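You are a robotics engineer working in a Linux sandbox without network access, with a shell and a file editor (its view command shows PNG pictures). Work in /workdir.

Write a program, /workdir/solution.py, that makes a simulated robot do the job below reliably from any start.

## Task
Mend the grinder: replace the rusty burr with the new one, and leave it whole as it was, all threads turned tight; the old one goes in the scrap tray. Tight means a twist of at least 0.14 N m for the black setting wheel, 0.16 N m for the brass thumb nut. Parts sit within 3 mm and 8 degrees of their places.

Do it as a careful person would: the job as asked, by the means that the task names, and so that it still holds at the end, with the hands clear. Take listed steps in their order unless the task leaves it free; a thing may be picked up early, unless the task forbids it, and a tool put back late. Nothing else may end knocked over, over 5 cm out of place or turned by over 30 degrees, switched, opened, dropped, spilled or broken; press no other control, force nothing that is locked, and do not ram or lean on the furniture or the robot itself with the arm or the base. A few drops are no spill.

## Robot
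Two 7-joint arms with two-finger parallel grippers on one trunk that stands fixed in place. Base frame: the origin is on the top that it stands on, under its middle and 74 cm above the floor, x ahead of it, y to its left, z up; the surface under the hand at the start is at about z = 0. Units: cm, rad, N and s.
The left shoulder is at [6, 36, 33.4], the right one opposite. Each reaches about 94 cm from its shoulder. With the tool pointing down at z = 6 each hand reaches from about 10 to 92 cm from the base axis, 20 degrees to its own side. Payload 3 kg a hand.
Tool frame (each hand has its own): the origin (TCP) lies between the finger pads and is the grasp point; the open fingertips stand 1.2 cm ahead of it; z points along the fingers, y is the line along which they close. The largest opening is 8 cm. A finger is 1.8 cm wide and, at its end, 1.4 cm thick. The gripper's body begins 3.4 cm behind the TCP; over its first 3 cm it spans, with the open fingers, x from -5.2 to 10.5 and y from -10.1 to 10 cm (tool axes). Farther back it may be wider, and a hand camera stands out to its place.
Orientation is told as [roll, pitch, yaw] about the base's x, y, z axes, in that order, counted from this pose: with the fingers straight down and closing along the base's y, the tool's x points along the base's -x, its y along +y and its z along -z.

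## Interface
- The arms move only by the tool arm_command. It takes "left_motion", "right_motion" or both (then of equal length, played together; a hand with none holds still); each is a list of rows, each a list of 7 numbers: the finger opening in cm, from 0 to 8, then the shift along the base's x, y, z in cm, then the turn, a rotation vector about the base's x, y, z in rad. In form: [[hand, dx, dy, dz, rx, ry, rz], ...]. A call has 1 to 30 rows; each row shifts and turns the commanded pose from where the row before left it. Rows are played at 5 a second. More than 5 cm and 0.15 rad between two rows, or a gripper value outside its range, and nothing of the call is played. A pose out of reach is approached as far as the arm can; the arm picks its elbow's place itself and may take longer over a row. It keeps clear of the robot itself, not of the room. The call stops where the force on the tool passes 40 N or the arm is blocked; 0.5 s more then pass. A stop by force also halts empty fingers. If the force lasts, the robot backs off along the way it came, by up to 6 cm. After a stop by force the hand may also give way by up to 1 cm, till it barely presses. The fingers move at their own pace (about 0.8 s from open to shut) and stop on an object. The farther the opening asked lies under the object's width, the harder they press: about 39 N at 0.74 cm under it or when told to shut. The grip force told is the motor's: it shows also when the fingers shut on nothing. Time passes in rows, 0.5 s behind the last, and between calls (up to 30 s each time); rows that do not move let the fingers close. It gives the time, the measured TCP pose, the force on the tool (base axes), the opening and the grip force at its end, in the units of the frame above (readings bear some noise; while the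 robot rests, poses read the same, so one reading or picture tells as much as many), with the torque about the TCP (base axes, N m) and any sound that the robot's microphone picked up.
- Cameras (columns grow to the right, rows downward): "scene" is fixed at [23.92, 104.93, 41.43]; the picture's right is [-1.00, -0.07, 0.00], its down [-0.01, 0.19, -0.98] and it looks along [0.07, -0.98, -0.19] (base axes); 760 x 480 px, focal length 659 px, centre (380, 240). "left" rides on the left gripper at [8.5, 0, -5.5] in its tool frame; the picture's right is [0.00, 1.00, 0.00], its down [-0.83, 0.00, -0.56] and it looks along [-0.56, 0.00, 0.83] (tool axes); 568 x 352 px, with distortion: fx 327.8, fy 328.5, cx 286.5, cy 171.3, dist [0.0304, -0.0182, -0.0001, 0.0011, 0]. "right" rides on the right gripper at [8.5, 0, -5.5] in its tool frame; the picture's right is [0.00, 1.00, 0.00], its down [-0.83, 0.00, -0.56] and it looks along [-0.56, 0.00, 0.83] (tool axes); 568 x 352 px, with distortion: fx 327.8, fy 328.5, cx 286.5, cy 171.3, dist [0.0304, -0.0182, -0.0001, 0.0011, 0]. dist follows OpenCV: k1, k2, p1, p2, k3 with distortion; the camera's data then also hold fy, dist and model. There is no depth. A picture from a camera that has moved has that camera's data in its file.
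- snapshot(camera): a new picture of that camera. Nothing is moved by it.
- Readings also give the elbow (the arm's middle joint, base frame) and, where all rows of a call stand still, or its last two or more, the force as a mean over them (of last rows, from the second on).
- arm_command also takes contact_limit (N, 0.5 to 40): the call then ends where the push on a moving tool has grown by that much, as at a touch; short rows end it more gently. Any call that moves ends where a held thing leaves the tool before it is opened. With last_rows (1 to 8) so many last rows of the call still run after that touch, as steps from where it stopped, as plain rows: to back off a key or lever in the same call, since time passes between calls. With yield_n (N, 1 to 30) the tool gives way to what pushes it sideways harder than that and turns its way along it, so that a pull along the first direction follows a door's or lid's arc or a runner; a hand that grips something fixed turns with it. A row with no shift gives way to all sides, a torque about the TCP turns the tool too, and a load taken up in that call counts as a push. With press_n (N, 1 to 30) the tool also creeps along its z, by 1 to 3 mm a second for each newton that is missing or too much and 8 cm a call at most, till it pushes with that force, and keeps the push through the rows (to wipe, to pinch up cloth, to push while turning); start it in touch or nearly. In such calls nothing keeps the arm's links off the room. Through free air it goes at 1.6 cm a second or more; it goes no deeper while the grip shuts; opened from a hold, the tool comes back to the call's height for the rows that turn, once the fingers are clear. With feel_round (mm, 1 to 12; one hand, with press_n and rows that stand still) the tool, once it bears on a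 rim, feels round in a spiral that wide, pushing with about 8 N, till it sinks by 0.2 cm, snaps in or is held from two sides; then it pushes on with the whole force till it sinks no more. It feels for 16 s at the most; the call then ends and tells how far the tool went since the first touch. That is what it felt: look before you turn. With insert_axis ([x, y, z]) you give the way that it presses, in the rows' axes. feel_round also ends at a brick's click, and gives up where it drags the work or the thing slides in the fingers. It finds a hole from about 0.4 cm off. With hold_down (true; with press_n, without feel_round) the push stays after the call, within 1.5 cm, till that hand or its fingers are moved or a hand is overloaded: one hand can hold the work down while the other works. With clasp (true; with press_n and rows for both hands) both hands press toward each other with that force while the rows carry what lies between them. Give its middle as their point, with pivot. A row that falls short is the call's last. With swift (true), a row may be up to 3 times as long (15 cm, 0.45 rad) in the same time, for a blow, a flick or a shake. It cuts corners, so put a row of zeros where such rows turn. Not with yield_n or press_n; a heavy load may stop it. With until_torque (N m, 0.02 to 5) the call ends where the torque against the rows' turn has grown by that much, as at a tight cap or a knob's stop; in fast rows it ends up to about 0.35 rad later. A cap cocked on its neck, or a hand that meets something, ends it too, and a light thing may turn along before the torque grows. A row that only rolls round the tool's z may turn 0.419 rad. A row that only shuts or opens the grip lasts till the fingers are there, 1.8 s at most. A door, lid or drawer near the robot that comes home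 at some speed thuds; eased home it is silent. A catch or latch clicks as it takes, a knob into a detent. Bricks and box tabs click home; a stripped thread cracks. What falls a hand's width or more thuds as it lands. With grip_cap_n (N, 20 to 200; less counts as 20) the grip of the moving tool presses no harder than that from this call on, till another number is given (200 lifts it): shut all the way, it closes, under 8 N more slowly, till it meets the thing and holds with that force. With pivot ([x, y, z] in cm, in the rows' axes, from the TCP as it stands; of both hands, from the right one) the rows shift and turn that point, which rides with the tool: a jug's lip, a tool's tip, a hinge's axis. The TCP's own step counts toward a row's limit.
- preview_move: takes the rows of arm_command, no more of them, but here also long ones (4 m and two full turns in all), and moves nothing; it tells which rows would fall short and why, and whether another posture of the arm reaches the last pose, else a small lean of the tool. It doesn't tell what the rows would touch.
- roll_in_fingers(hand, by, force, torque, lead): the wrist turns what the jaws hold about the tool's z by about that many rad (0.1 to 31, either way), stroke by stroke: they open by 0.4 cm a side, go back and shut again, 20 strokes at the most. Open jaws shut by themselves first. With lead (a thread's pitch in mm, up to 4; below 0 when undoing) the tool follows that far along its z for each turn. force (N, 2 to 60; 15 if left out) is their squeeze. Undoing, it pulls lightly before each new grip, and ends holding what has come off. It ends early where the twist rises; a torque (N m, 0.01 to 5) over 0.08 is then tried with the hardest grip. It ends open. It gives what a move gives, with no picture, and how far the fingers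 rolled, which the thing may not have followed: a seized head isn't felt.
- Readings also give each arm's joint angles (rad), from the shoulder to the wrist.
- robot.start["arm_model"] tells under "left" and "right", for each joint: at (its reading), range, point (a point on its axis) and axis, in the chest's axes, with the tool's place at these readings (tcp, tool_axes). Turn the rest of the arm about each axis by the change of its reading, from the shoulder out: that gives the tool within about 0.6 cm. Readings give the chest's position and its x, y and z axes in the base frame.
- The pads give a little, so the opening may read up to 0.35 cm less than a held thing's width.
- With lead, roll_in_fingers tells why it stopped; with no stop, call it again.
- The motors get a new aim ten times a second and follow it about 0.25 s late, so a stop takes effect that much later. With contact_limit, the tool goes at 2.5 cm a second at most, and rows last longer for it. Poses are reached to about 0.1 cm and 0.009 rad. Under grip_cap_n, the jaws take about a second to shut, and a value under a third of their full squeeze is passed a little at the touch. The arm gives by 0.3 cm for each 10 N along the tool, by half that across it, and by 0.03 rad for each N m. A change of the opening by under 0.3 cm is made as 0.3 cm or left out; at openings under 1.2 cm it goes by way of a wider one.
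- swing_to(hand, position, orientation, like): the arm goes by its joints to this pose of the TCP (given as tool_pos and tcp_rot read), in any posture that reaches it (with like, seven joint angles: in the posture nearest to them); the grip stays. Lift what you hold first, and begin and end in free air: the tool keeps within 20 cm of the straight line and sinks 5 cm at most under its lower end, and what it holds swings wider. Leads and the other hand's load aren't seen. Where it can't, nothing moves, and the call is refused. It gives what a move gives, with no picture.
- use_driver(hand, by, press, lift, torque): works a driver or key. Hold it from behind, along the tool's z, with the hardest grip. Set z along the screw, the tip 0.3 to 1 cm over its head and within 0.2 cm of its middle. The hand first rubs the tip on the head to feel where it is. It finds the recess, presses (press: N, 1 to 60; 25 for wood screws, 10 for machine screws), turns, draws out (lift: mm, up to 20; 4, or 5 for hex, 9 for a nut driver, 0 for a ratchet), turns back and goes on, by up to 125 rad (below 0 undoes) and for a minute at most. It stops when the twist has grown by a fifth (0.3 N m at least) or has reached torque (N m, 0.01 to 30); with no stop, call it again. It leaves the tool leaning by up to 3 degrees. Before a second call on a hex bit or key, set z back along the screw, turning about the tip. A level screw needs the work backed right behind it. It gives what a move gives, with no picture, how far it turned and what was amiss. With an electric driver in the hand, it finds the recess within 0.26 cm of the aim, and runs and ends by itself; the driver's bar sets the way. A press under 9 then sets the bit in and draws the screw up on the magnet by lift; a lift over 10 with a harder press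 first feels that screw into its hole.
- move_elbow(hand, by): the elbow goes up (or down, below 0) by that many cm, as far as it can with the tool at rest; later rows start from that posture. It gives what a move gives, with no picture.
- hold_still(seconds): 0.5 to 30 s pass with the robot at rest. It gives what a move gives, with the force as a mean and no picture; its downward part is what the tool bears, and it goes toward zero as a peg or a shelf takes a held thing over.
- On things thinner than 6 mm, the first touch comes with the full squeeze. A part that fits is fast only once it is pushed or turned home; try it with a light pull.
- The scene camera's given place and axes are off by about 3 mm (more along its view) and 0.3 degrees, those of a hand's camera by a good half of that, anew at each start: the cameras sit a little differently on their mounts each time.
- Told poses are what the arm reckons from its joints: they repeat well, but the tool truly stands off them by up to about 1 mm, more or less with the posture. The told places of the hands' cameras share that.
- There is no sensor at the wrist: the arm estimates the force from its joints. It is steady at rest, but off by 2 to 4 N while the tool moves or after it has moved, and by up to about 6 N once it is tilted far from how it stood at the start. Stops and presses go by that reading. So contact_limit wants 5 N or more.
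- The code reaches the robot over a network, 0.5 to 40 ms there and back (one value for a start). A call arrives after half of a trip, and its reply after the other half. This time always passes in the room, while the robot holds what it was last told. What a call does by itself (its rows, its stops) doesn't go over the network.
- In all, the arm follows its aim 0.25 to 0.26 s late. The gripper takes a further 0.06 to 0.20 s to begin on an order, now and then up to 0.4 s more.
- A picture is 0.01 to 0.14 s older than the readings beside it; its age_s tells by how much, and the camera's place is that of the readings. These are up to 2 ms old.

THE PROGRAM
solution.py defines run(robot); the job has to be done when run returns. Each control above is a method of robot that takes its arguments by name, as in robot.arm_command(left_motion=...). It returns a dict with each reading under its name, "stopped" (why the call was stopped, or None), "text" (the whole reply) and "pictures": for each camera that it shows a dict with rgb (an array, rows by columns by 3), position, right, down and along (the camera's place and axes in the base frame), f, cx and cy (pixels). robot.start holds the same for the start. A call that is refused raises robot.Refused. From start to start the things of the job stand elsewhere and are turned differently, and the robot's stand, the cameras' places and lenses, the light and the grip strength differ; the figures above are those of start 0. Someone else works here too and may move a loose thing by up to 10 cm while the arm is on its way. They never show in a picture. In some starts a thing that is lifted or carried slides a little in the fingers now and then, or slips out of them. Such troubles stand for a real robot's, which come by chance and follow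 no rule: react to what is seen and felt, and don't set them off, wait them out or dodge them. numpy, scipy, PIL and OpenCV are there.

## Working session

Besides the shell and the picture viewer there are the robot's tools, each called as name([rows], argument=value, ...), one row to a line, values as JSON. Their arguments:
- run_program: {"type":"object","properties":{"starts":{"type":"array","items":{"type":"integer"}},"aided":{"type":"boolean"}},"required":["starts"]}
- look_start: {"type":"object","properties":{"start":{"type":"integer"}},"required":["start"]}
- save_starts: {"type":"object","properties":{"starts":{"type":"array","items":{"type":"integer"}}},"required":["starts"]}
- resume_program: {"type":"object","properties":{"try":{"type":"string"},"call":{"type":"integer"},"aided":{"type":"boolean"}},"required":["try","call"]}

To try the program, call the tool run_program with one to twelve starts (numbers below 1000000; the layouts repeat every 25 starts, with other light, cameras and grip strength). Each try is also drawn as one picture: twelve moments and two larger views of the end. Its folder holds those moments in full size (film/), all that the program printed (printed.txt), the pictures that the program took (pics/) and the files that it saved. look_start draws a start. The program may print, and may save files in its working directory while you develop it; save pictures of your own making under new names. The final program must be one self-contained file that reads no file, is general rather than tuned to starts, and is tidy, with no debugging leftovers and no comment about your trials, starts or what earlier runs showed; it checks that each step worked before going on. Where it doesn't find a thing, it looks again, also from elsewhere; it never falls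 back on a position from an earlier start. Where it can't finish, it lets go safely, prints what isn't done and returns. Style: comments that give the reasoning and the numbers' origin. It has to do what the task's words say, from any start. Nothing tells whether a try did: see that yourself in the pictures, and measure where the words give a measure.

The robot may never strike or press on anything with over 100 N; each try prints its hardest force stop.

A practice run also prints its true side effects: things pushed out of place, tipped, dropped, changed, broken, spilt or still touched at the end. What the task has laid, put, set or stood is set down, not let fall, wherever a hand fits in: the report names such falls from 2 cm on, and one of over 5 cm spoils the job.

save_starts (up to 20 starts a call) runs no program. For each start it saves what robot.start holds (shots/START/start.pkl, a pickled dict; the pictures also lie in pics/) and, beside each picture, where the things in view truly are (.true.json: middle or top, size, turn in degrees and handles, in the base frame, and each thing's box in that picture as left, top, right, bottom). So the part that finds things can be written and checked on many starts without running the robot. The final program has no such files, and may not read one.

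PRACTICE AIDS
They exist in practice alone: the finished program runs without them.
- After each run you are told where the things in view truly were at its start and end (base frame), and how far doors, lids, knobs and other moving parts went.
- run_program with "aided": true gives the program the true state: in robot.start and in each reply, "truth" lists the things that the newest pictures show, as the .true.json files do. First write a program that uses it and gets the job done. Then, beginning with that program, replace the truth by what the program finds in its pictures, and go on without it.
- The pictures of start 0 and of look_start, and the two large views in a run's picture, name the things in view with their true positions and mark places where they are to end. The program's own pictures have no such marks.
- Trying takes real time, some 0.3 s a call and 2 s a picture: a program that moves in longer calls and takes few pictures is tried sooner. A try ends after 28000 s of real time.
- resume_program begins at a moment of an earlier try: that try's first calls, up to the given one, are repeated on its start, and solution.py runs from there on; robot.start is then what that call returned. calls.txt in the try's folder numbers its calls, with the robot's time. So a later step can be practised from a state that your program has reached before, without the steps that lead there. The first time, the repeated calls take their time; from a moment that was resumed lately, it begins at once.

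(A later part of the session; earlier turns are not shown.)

View /workdir/v/scenes0.png

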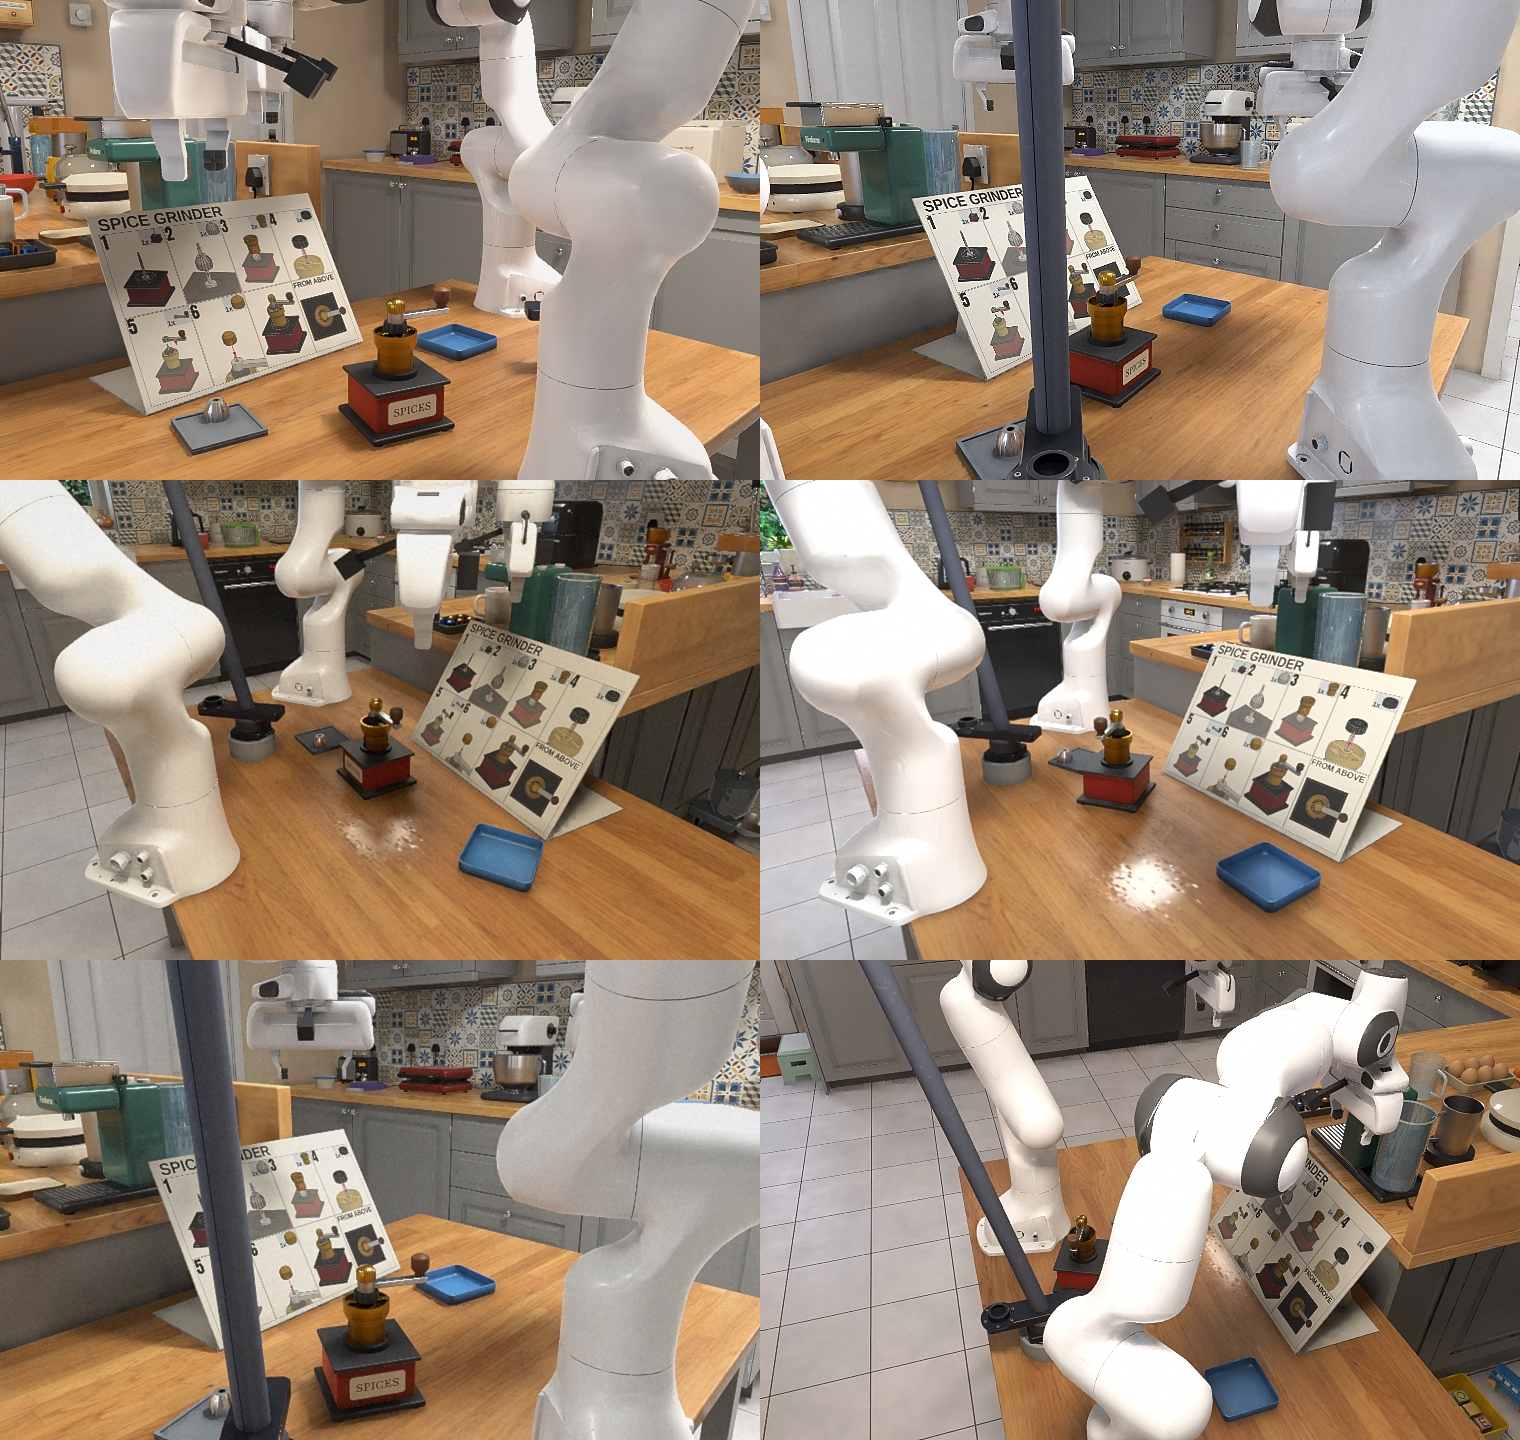

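View /workdir/v/a.png

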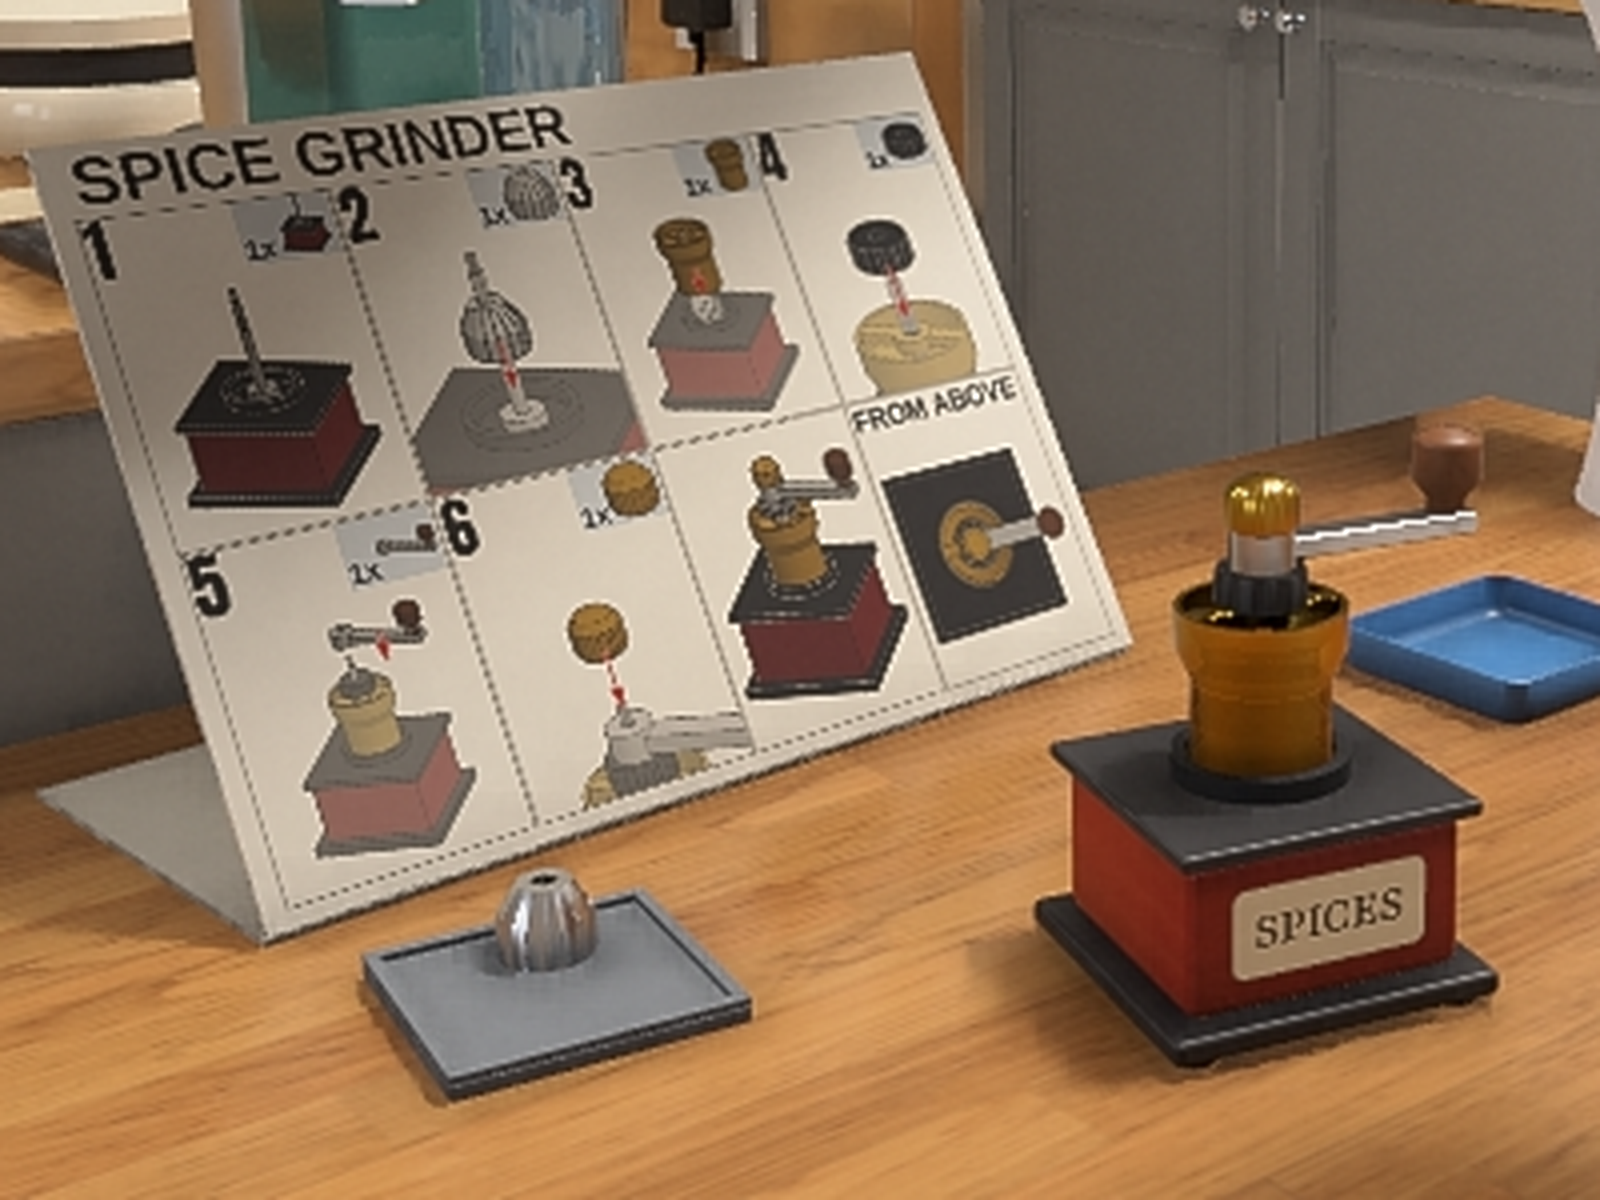

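```bash
cd /workdir; python3 -c "
import json,pickle,glob
for s in range(25):
    T={}
    for c in ['scene','left','right']:
        for t in json.load(open(f'shots/{s}/pics/000_{c}.true.json'))['things']:
            T.setdefault(t['name'],t)
    d=pickle.load(open(f'shots/{s}/start.pkl','rb'))
    def g(n):
        t=T.get(n)
        if not t: return '-'
        c=t.get('centre',t.get('top'))
        return f'{c[0]:5.1f},{c[1]:5.1f},{t.get(\"yaw\"):4.0f}'
    print(s,'G',g('grinder body'),'| Cr',g('crank'),'| B',g('new burr'),'| Bd',g('spares board'),'| S',g('scrap'),'| Lf',g('spice grinder leaflet'),'| CM',g('capsule coffee maker'),'| L',[round(x) for x in d['left_tool_pos']],'R',[round(x) for x in d['right_tool_pos']], [round(x) for x in d['pictures']['scene']['position']])
    print('      ',[ (n,T[n]['size']) for n in ['grinder body','crank','brass hopper','new burr','brass thumb nut','black setting wheel'] if n in T and T[n]['size']!={'grinder body':[12,12,16.6],'crank':[9.3,2.4,4.0],'brass hopper':[5.7,5.7,5.9],'new burr':[3.3,3.3,2.6],'brass thumb nut':[2.5,2.5,1.7],'black setting wheel':[3.1,3.1,1.3]}[n]], d['left_tcp_rot'],d['right_tcp_rot'])
"; grep -v '^--' summary.txt | sed 's/ \[.*//; s/ None.*//' | sort | uniq -c
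```

```text
0 G  27.8, 21.3,-150 | Cr  24.7, 19.5,-150 | B  52.1, 23.2,-162 | Bd  51.2, 25.5,-144 | S  18.2, -8.4,-134 | Lf  56.0,  0.4,-130 | CM  73.5,-16.9, 135 | L [43, 52, 38] R [48, 8, 41] [24, 105, 41]
       [] [0.0, 0.0, 0.0] [0.0, 0.0, 0.002]
1 G  27.5, -7.2, -39 | Cr  30.4, -9.5, -39 | B  11.5,  5.5, -62 | Bd - | S  53.4,-27.3, -39 | Lf  51.6,  3.9, -42 | CM  59.4, 31.1,-135 | L [52, 7, 41] R [46, -45, 36] [-46, -2, 39]
       [] [0.0, 0.0, 0.0] [0.0, 0.002, 0.0]
2 G  29.0, -6.2, -48 | Cr  31.4, -8.9, -48 | B  14.1,  4.2,   8 | Bd - | S  53.0,-26.3, -16 | Lf  54.1,  2.2, -50 | CM  59.4, 31.1,-135 | L [52, 0, 37] R [41, -33, 38] [46, -91, 53]
       [] [0.0, 0.0, 0.0] [0.0, 0.0, 0.0]
3 G  25.0, -4.4, -97 | Cr  24.5, -8.1, -97 | B   9.8,  8.4, -47 | Bd - | S  52.8,-26.1, -43 | Lf  53.8,  1.3, -40 | CM  59.4, 31.1,-135 | L [56, 11, 38] R [49, -43, 43] [49, -91, 46]
       [] [0.0, 0.0, 0.0] [0.0, 0.0, 0.0]
4 G  20.9,-10.7, -76 | Cr  21.8,-14.2, -76 | B  16.6,  7.0, -99 | Bd - | S  52.5,-27.0, -58 | Lf  53.5,  3.5, -43 | CM  59.4, 31.1,-135 | L [52, -2, 39] R [41, -51, 39] [-49, -10, 45]
       [] [0.0, 0.0, 0.0] [0.0, 0.002, 0.0]
5 G  11.9, 15.6,-116 | Cr  10.4, 12.3,-116 | B - | Bd - | S  31.9,-22.7, -89 | Lf  55.0,  3.0, -89 | CM  79.0, 15.0, 180 | L [50, 44, 46] R [61, 0, 39] [-9, -89, 103]
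       [] [0.0, 0.0, 0.0] [0.0, 0.0, 0.0]
6 G  22.2, -8.8, -36 | Cr  25.2,-10.9, -36 | B  13.3,  7.3, -34 | Bd - | S  53.5,-26.8, -55 | Lf  54.2,  5.9, -45 | CM  59.4, 31.1,-135 | L [48, -4, 43] R [46, -43, 47] [-46, 2, 55]
       [] [0.0, -0.001, 0.002] [0.0, 0.0, 0.0]
7 G  17.4, 15.7,-103 | Cr  16.6, 12.1,-103 | B  28.5, 29.0, -52 | Bd - | S  32.0,-19.0, -90 | Lf  54.8,  8.1, -87 | CM  79.0, 15.0, 180 | L [48, 39, 44] R [55, 0, 39] [-8, 20, 106]
       [] [0.005, 0.004, -0.002] [-0.002, 0.0, -0.002]
8 G  21.8,-12.5, -96 | Cr  21.4,-16.1, -96 | B  12.2,  6.3, -78 | Bd - | S  52.8,-33.7, -43 | Lf  47.4,  0.8, -48 | CM  59.4, 24.0,-135 | L [53, -2, 43] R [42, -46, 47] [31, -135, 49]
       [] [0.0, 0.0, -0.002] [0.0, -0.002, -0.002]
9 G  21.8, -8.7, -82 | Cr  22.4,-12.3, -82 | B  10.1, 11.2,-115 | Bd - | S  53.4,-28.4, -55 | Lf  51.4,  4.5, -47 | CM  59.4, 31.1,-135 | L [63, 1, 39] R [39, -36, 39] [-79, 6, 69]
       [] [0.0, 0.0, 0.0] [0.0, 0.0, 0.0]
10 G  22.4, 20.1, -57 | Cr  24.4, 17.0, -57 | B  41.5, 36.8, 155 | Bd  38.7, 35.0, -98 | S  37.7,-19.0, -94 | Lf  59.2, 15.2, -99 | CM  84.0, 20.0, 180 | L [37, 44, 41] R [52, -1, 37] [13, 127, 55]
       [] [0.0, -0.002, 0.0] [0.0, -0.002, 0.0]
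11 G  23.0,-11.8, -81 | Cr  23.5,-15.4, -81 | B  15.7,  9.1, -58 | Bd - | S  52.9,-28.2, -42 | Lf  53.7,  3.9, -46 | CM  59.4, 31.1,-135 | L [48, -6, 42] R [40, -51, 40] [74, -86, 47]
       [] [0.0, 0.0, 0.0] [0.0, 0.0, -0.002]
12 G  16.9, 13.0, -92 | Cr  16.8,  9.3, -92 | B  27.8, 31.8, -73 | Bd - | S  33.4,-20.2, -98 | Lf - | CM - | L [55, 38, 44] R [65, -15, 43] [-14, 7, 143]
       [] [0.0, 0.0, 0.0] [0.0, 0.0, 0.0]
13 G  13.2, 16.3,-138 | Cr  10.5, 13.9,-138 | B  36.5, 33.0,  69 | Bd - | S  33.5,-21.4, -87 | Lf  56.4,  5.7, -90 | CM  79.0, 15.0, 180 | L [46, 43, 44] R [52, 2, 42] [-17, 15, 109]
       [] [0.0, 0.0, 0.0] [-0.002, 0.0, 0.0]
14 G  18.8,-15.8,  -1 | Cr  22.4,-15.9,  -1 | B  17.6,  0.9,  30 | Bd - | S  52.3,-34.4, -49 | Lf  51.5, -2.9, -54 | CM  59.4, 24.0,-135 | L [57, -4, 42] R [44, -48, 46] [-109, 42, 63]
       [] [0.0, 0.0, 0.0] [-0.001, -0.002, 0.002]
15 G  23.3,-18.3, -50 | Cr  25.7,-21.1, -50 | B  12.4,  1.8,-148 | Bd - | S  53.5,-34.2, -47 | Lf  48.3,  1.7, -41 | CM  59.4, 24.0,-135 | L [48, -8, 46] R [37, -39, 37] [-55, -23, 40]
       [] [-0.002, 0.0, 0.002] [0.0, 0.002, 0.0]
16 G  25.3, -4.8, -85 | Cr  25.7, -8.4, -85 | B  16.0,  9.4, -63 | Bd - | S  52.2,-26.0, -35 | Lf  51.3,  4.4, -38 | CM  59.4, 31.1,-135 | L [48, 0, 38] R [42, -34, 38] [-115, -5, 84]
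       [] [0.0, 0.0, -0.002] [0.0, -0.003, 0.0]
17 G  17.1, 14.0, -59 | Cr  19.0, 10.9, -59 | B  34.5, 27.1,-100 | Bd - | S  37.0,-25.7, -92 | Lf - | CM  84.0, 10.0, 180 | L [55, 32, 42] R [51, -10, 47] [7, 90, 39]
       [] [0.0, -0.002, 0.002] [0.0, 0.0, -0.001]
18 G  24.3,-12.6, -65 | Cr  25.9,-16.0, -65 | B  15.5,  4.0, -68 | Bd - | S  52.0,-33.2, -49 | Lf  51.1, -0.7, -50 | CM  59.4, 24.0,-135 | L [41, -4, 46] R [31, -43, 43] [-46, 10, 43]
       [] [0.0, -0.002, -0.002] [0.0, 0.0, 0.0]
19 G  20.4, 20.7, -87 | Cr  20.6, 17.1, -87 | B  38.3, 40.1, -75 | Bd  38.3, 40.1, -75 | S  38.8,-17.0, -94 | Lf  59.9, 15.5, -97 | CM  84.0, 20.0, 180 | L [43, 49, 41] R [48, -3, 37] [6, 100, 37]
       [] [0.0, 0.0, 0.0] [0.0, 0.002, 0.0]
20 G  17.8,-16.2, -85 | Cr  18.1,-19.8, -85 | B   9.2,  8.1,  47 | Bd - | S  52.3,-25.9, -55 | Lf  51.8,  3.1, -47 | CM  59.4, 31.1,-135 | L [48, -2, 44] R [42, -45, 40] [-57, -16, 49]
       [] [0.0, 0.0, 0.0] [0.0, 0.0, 0.0]
21 G  22.7, -6.9, -65 | Cr  24.3,-10.3, -65 | B  15.3,  7.6, 125 | Bd - | S  52.9,-26.4, -42 | Lf  51.3,  5.2, -42 | CM  59.4, 31.1,-135 | L [57, -1, 39] R [46, -41, 41] [-121, 15, 49]
       [] [0.0, 0.002, -0.002] [0.002, 0.0, -0.002]
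22 G  22.4,-13.6, -44 | Cr  25.0,-16.2, -44 | B  14.7,  5.6,-124 | Bd - | S  53.4,-34.1, -43 | Lf  50.0, -1.5, -40 | CM  59.4, 24.0,-135 | L [53, -7, 39] R [36, -43, 37] [74, -84, 58]
       [] [0.0, 0.0, 0.0] [0.0, 0.0, 0.0]
23 G  19.4, -9.3, -28 | Cr  22.7,-11.0, -28 | B  13.4,  4.2, -71 | Bd - | S  52.9,-27.0, -51 | Lf  52.6,  3.1, -37 | CM  59.4, 31.1,-135 | L [58, -2, 42] R [43, -42, 41] [-77, -11, 70]
       [] [0.0, 0.0, -0.002] [0.0, 0.0, 0.0]
24 G  18.9,-23.8, -47 | Cr  21.4,-26.4, -47 | B  17.3,  6.5,  90 | Bd - | S  51.7,-32.7, -44 | Lf  55.2, -7.1, -51 | CM  59.4, 24.0,-135 | L [48, -8, 39] R [43, -45, 46] [17, -105, 56]
       [] [0.0, 0.0, 0.0] [0.0, 0.0, 0.003]
     25     black setting wheel
     25     brass hopper
     25     brass thumb nut
     24     capsule coffee maker
     18     capsule coffee maker cord
     12     capsule coffee maker plug
      9     capsule coffee maker socket switch
      1     capsule tray
     17     coffee maker brew button
     21     coffee maker lid
      7     coffee maker power button
     25     coffee maker water tank
     25     crank
      3     dark coffee capsule
      1     frother jug
     25     grinder body
      6     mild coffee capsule
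      1     milk frother
     24     new burr
      3     rusty burr
     25     scrap
     11     scrap tray
      3     spares board
     23     spice grinder leaflet
```

View /workdir/v/scenes6.png

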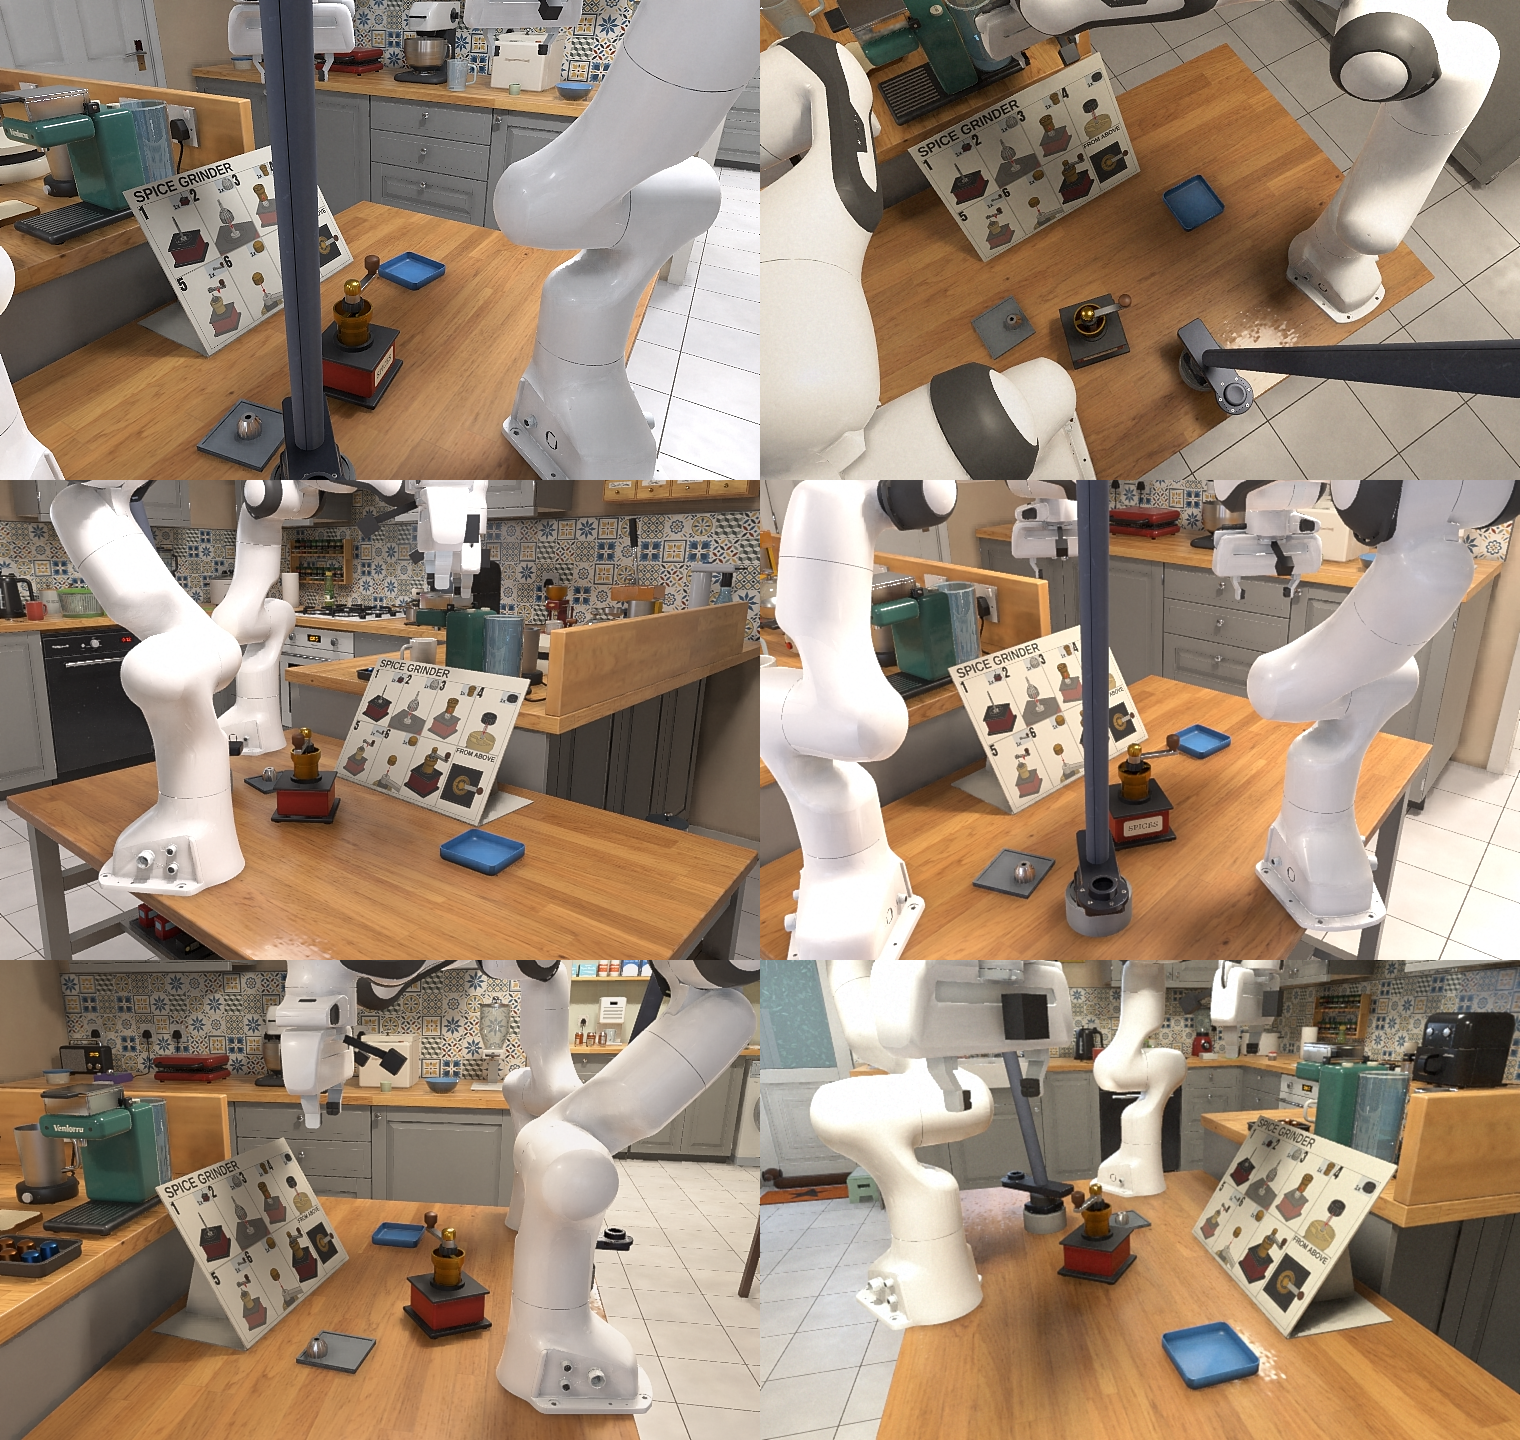

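View /workdir/v/scenes12.png

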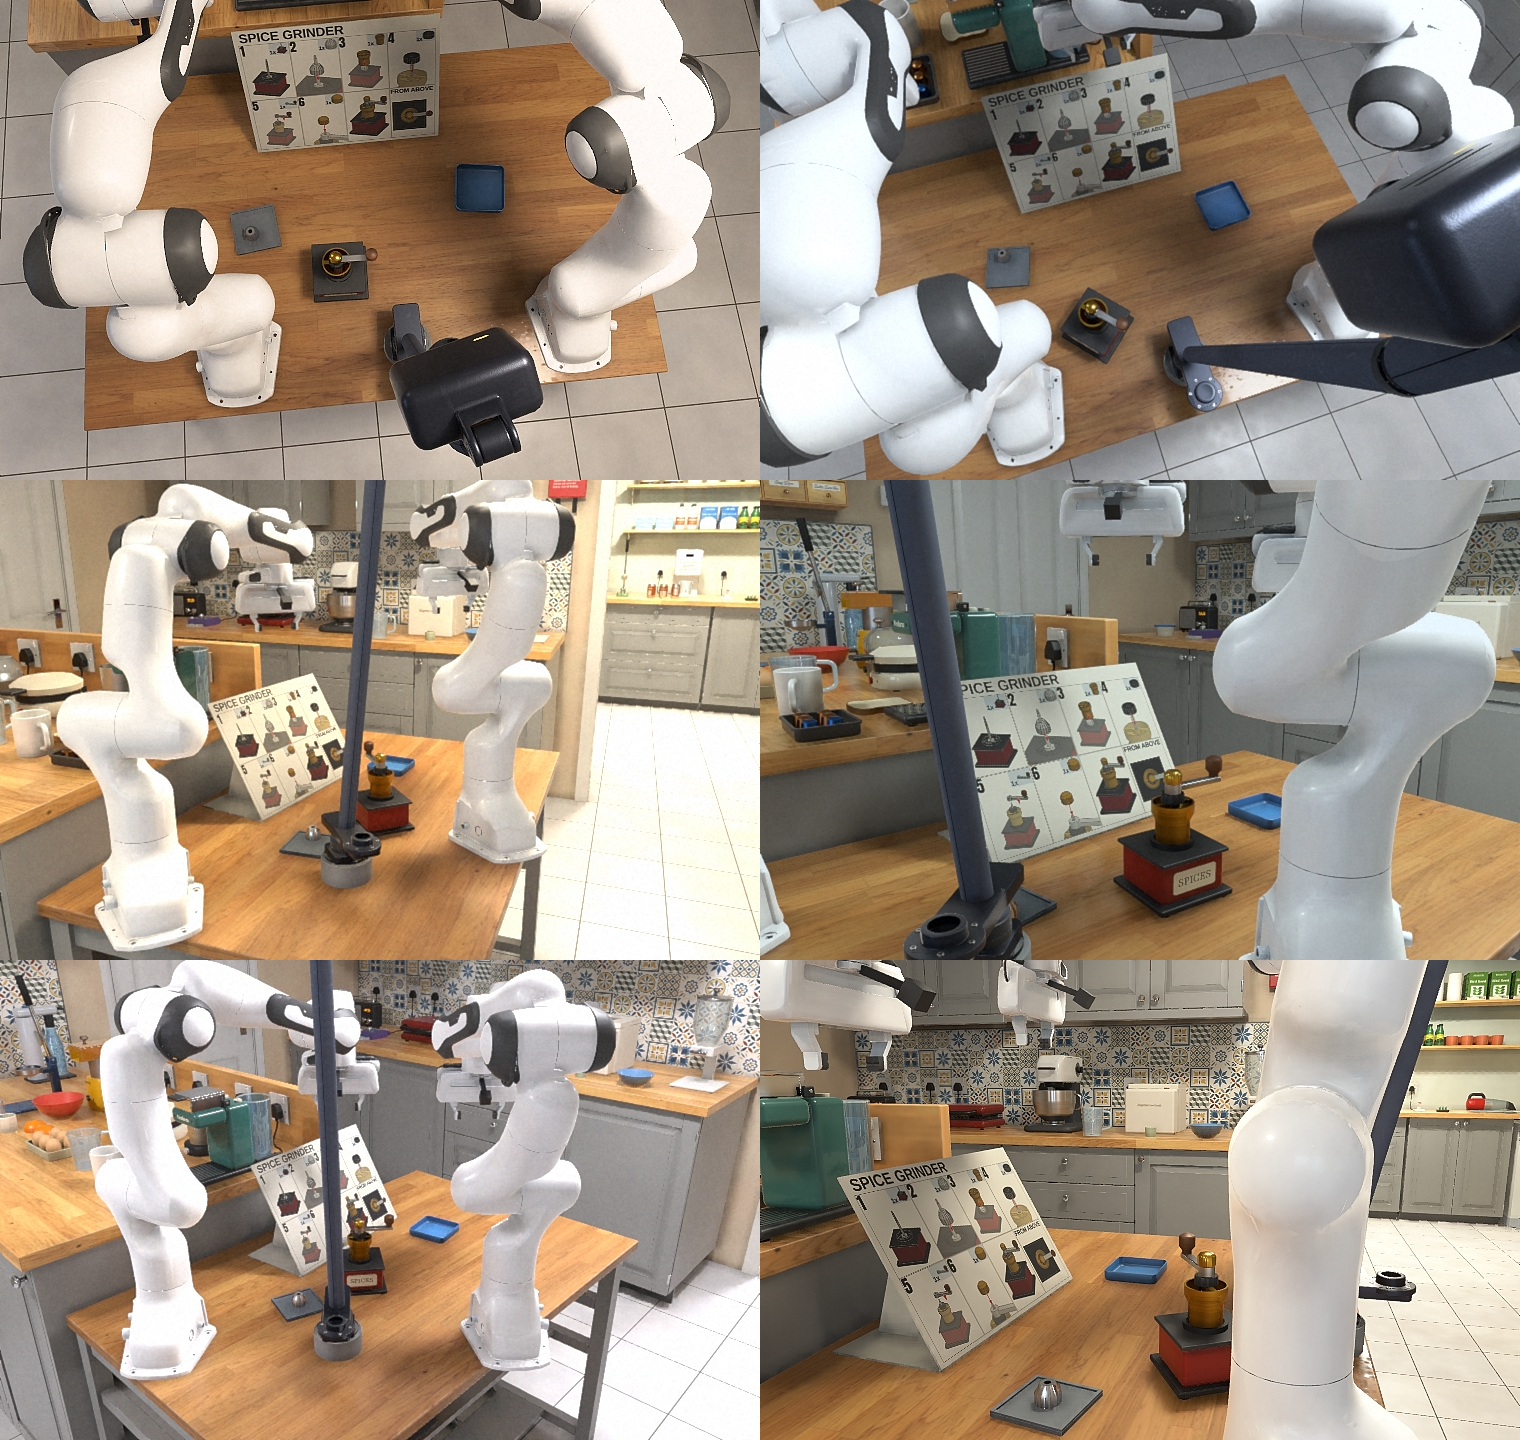

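View /workdir/v/scenes18.png

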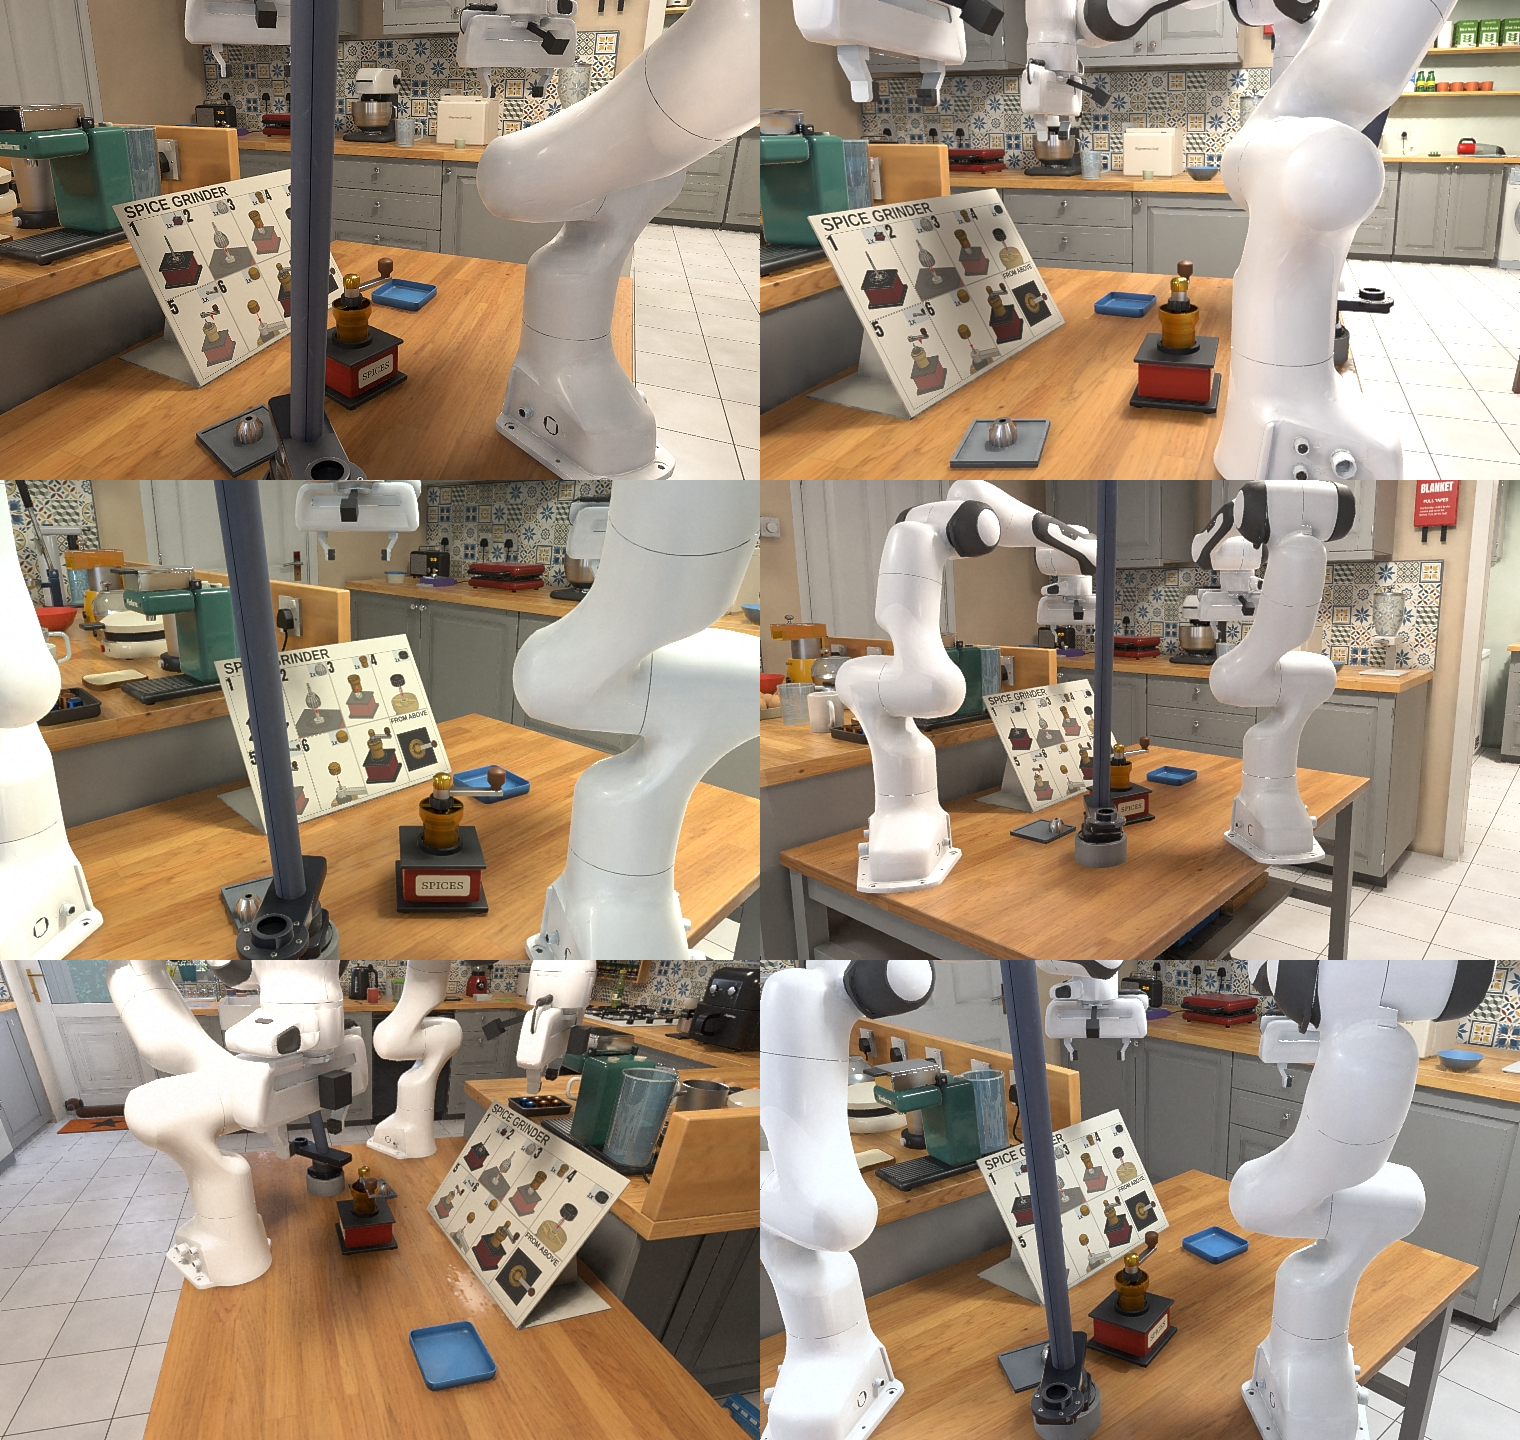

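```bash
cd /workdir; mkdir -p dev; cat > dev/base0.py <<'EOF'
import numpy as np, time, pickle
from scipy.spatial.transform import Rotation as Rot
R0 = np.diag([-1.0, 1.0, -1.0])
def Rz(a): return Rot.from_rotvec([0,0,a]).as_matrix()
def Ry(a): return Rot.from_rotvec([0,a,0]).as_matrix()
class Bot:
    def __init__(s, robot):
        s.r = robot; s.last = robot.start; s.n=0
        s.grip = {h: min(8.0, robot.start[h+'_width']) for h in ('left','right')}
    def pose(s, h):
        return np.array(s.last[h+'_tool_pos']), Rot.from_euler('xyz', s.last[h+'_tcp_rot']).as_matrix() @ R0
    def show(s, tag, h):
        l=s.last
        print(tag, 't',l['time_s'],'p',l[h+'_tool_pos'],'r',l[h+'_tcp_rot'],'F',l[h+'_ft_force'],'M',l[h+'_moment'],'w',l[h+'_width'],'g',l[h+'_grasp_force'],'q',l[h+'_joint angles'],'stop',l.get('stopped'))
    def move(s, h, p, R=None, grip=None, step=4.0, **kw):
        p0, Ra = s.pose(h)
        if R is None: R = Ra
        if grip is not None: s.grip[h]=grip
        d = np.array(p,float)-p0; w = Rot.from_matrix(R@Ra.T).as_rotvec()
        n = int(max(1, np.ceil(np.linalg.norm(d)/step), np.ceil(np.linalg.norm(w)/0.14)))
        rows=[[s.grip[h], *map(float,d/n), *map(float,w/n)] for _ in range(n)]
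        while rows:
            s.last = s.r.arm_command(**{h+'_motion': rows[:30]}, **kw); rows=rows[30:]
            if s.last['stopped']: break
        return s.last
    def snap(s, cam):
        r = s.r.snapshot(camera=cam)
        return r
def thing(r, name):
    t=r['truth']
    for x in t:
        if x['name']==name: return x
EOF
cat > dev/e1.py <<'EOF'
def run(robot):
    b=Bot(robot)
    print(type(robot.start['truth']), robot.start['truth'])
    g=np.array([27.8,21.3,0])
    t=time.time()
    b.move('right',[40,-25,41])
    print(time.time()-t, b.last.keys(), b.last['pictures'].keys()); print(b.last['text'])
    for yaw in (0,-0.8,-1.57):
        for z,back in ((30,0),(21,0)):
            b.move('left',[g[0]+(6 if z==30 else 0),g[1],z],Rz(yaw)@R0); b.show('m','left')
            t=time.time(); r=b.snap('left'); print(time.time()-t, r.keys(), r['text'])
    b.move('left',[40,22,32],Rz(0)@R0)
    b.move('left',[52.1,23.2,20],Rz(-0.7)@R0);b.show('m','left')
    b.move('left',[52.1,23.2,6],Rz(-0.7)@R0);b.show('m','left')
    r=b.snap('left')
    b.move('left',[52.1,23.2,30],Rz(-0.7)@R0);b.show('m','left')
    print(robot.preview_move(left_motion=[[8,50,0,0,0,0,0]]))
EOF
cat dev/base0.py dev/e1.py > solution.py
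```

```text
(no output)
```

run_program(starts=[0], aided=true)

```text
start 0: the program ran to its end; ended at 20 s after 19 calls; force stops 0; side effects: none; picture: runs/003_start0/film.png
truly, at the start (base frame, cm): grinder body middle [27.8, 21.3, 8.3], turned -150.0 degrees; new burr middle [52.1, 23.2, 1.9], turned -162.0 degrees; brass hopper middle [27.8, 21.3, 10.0], turned -150.0 degrees; crank middle [24.7, 19.5, 16.3], turned -150.0 degrees; black setting wheel middle [27.8, 21.3, 13.7], turned -150.0 degrees; brass thumb nut middle [27.8, 21.3, 16.4], turned -150.0 degrees; scrap top [18.2, -8.4, 0.4], turned -134.0 degrees; spice grinder leaflet middle [56.0, 0.4, 13.3], turned -130.0 degrees; coffee maker lid middle [78.6, -11.9, 39.9], turned to -0.0 degrees (shut 0.0, open 85.0); capsule coffee maker middle [73.5, -16.9, 28.5], turned 135.0 degrees; coffee maker water tank middle [66.6, -23.9, 27.7], turned 135.0 degrees; spares board middle [51.2, 25.5, 0.5], turned -144.0 degrees
truly, at the end (base frame, cm): grinder body middle [27.8, 21.3, 8.3], turned -150.0 degrees; new burr middle [52.1, 23.2, 1.9], turned -162.0 degrees; brass hopper middle [27.8, 21.3, 10.0], turned -150.0 degrees; crank middle [24.7, 19.5, 16.3], turned -150.0 degrees; black setting wheel middle [27.8, 21.3, 13.7], turned -150.0 degrees; brass thumb nut middle [27.8, 21.3, 16.4], turned -150.0 degrees; scrap top [18.2, -8.4, 0.4], turned -134.0 degrees; spares board middle [51.2, 25.5, 0.5], turned -144.0 degrees; coffee maker water tank middle [66.6, -23.9, 27.7], turned 135.0 degrees; capsule coffee maker plug middle [62.7, -40.6, 27.5], turned 135.0 degrees; spice grinder leaflet middle [56.0, 0.4, 13.3], turned -130.0 degrees; capsule coffee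 maker cord middle [62.4, -35.5, 18.9]; capsule coffee maker middle [73.5, -16.9, 28.5], turned 135.0 degrees; coffee maker lid middle [78.6, -11.9, 39.9], turned to -0.0 degrees (shut 0.0, open 85.0); mild coffee capsule middle [89.1, 3.4, 18.8], turned 134.0 degrees; mild coffee capsule middle [91.8, 6.1, 18.8], turned 134.0 degrees
truly, parts that move: coffee maker lid turns from 0 (shut) to 85 (open) degrees: -0 at the start, -0 to -0 on the way, -0 at the end; capsule coffee maker socket switch turns from -9 (shut) to 9 (open) degrees: 9 at the start, 9 to 9 on the way, 9 at the end
left hand would fall short': 'row 1 (row 1: the arm is stretched; short by 18.7 cm and 0.0 rad; no clear posture reaches the last pose from here)', 'truth': [{'name': 'grinder body', 'centre': [27.8, 21.3, 8.3], 'size': [12.0, 12.0, 16.6], 'yaw': -150.0, 'tilt': 0, 'foot_top_z': [0.0, 16.6]}, {'name': 'new burr', 'centre': [52.1, 23.2, 1.9], 'size': [3.3, 3.3, 2.6], 'yaw': -162.0, 'tilt': 0, 'foot_top_z': [0.6, 3.2]}, {'name': 'brass hopper', 'centre': [27.8, 21.3, 10.0], 'size': [5.7, 5.7, 5.9], 'yaw': -150.0, 'tilt': 0, 'foot_top_z': [7.1, 13.0]}, {'name': 'crank', 'centre': [24.7, 19.5, 16.3], 'size': [9.3, 2.4, 4.0], 'yaw': -150.0, 'tilt': 0, 'foot_top_z': [14.3, 18.3]}, {'name': 'black setting wheel', 'centre': [27.8, 21.3, 13.7], 'size': [3.1, 3.1, 1.3], 'yaw': -150.0, 'tilt': 0, 'foot_top_z': [13.0, 14.3]}, {'name': 'brass thumb nut', 'centre': [27.8, 21.3, 16.4], 'size': [2.5, 2.5, 1.7], 'yaw': -150.0, 'tilt': 0, 'foot_top_z': [15.6, 17.3]}, {'name': 'scrap', 'top': [18.2, -8.4, 0.4], 'size': [10.4, 10.4], 'yaw': -134.0}, {'name': 'capsule coffee maker socket switch', 'centre': [60.3, -39.3, 30.9], 'handles': [[60.5, -39.0, 30.9]], 'moves': 'turns', 'axis': [-0.71, 0.71, 0.0],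 'pivot': [60.0, -39.5, 31.0], 'now': 9.0, 'shut_open': [-9.0, 9.0]}, {'name': 'spares board', 'centre': [51.2, 25.5, 0.5], 'size': [10.0, 10.0, 0.9], 'yaw': -144.0, 'tilt': 0, 'foot_top_z': [0.0, 0.9]}, {'name': 'coffee maker water tank', 'centre': [66.6, -23.9, 27.7], 'size': [9.6, 9.2, 17.0], 'yaw': 135.0, 'tilt': 0, 'foot_top_z': [19.2, 36.2]}, {'name': 'capsule coffee maker plug', 'centre': [62.7, -40.6, 27.5], 'size': [4.7, 4.5, 2.2], 'yaw': 135.0, 'tilt': 90, 'foot_top_z': [25.2, 29.7]}, {'name': 'spice grinder leaflet', 'centre': [56.0, 0.4, 13.3], 'size': [42.0, 19.3, 26.5], 'yaw': -130.0, 'tilt': 0, 'foot_top_z': [0.0, 26.5]}, {'name': 'capsule coffee maker', 'centre': [73.5, -16.9, 28.5], 'size': [12.4, 30.0, 23.0], 'yaw': 135.0, 'tilt': 0, 'foot_top_z': [17.0, 40.1]}, {'name': 'coffee maker lid', 'centre': [78.6, -11.9, 39.9], 'handles': [[83.2, -7.3, 40.6]], 'moves': 'turns', 'axis': [0.71, -0.71, 0.0], 'pivot': [75.1, -15.4, 38.0], 'now': -0.0, 'shut_open': [0.0, 85.0]}, {'name': 'mild coffee capsule', 'centre': [89.1, 3.4, 18.8], 'size': [3.4, 3.4, 2.7], 'yaw': 134.0, 'tilt': 0, 'foot_top_z': [17.4, 20.1]}, {'name': 'mild coffee capsule', 'centre': [91.8, 6.1, 18.8], 'size': [3.4, 3.4, 2.7], 'yaw': 134.0, 'tilt': 0, 'foot_top_z': [17.4, 20.1]}], 'pictures': {}}
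```

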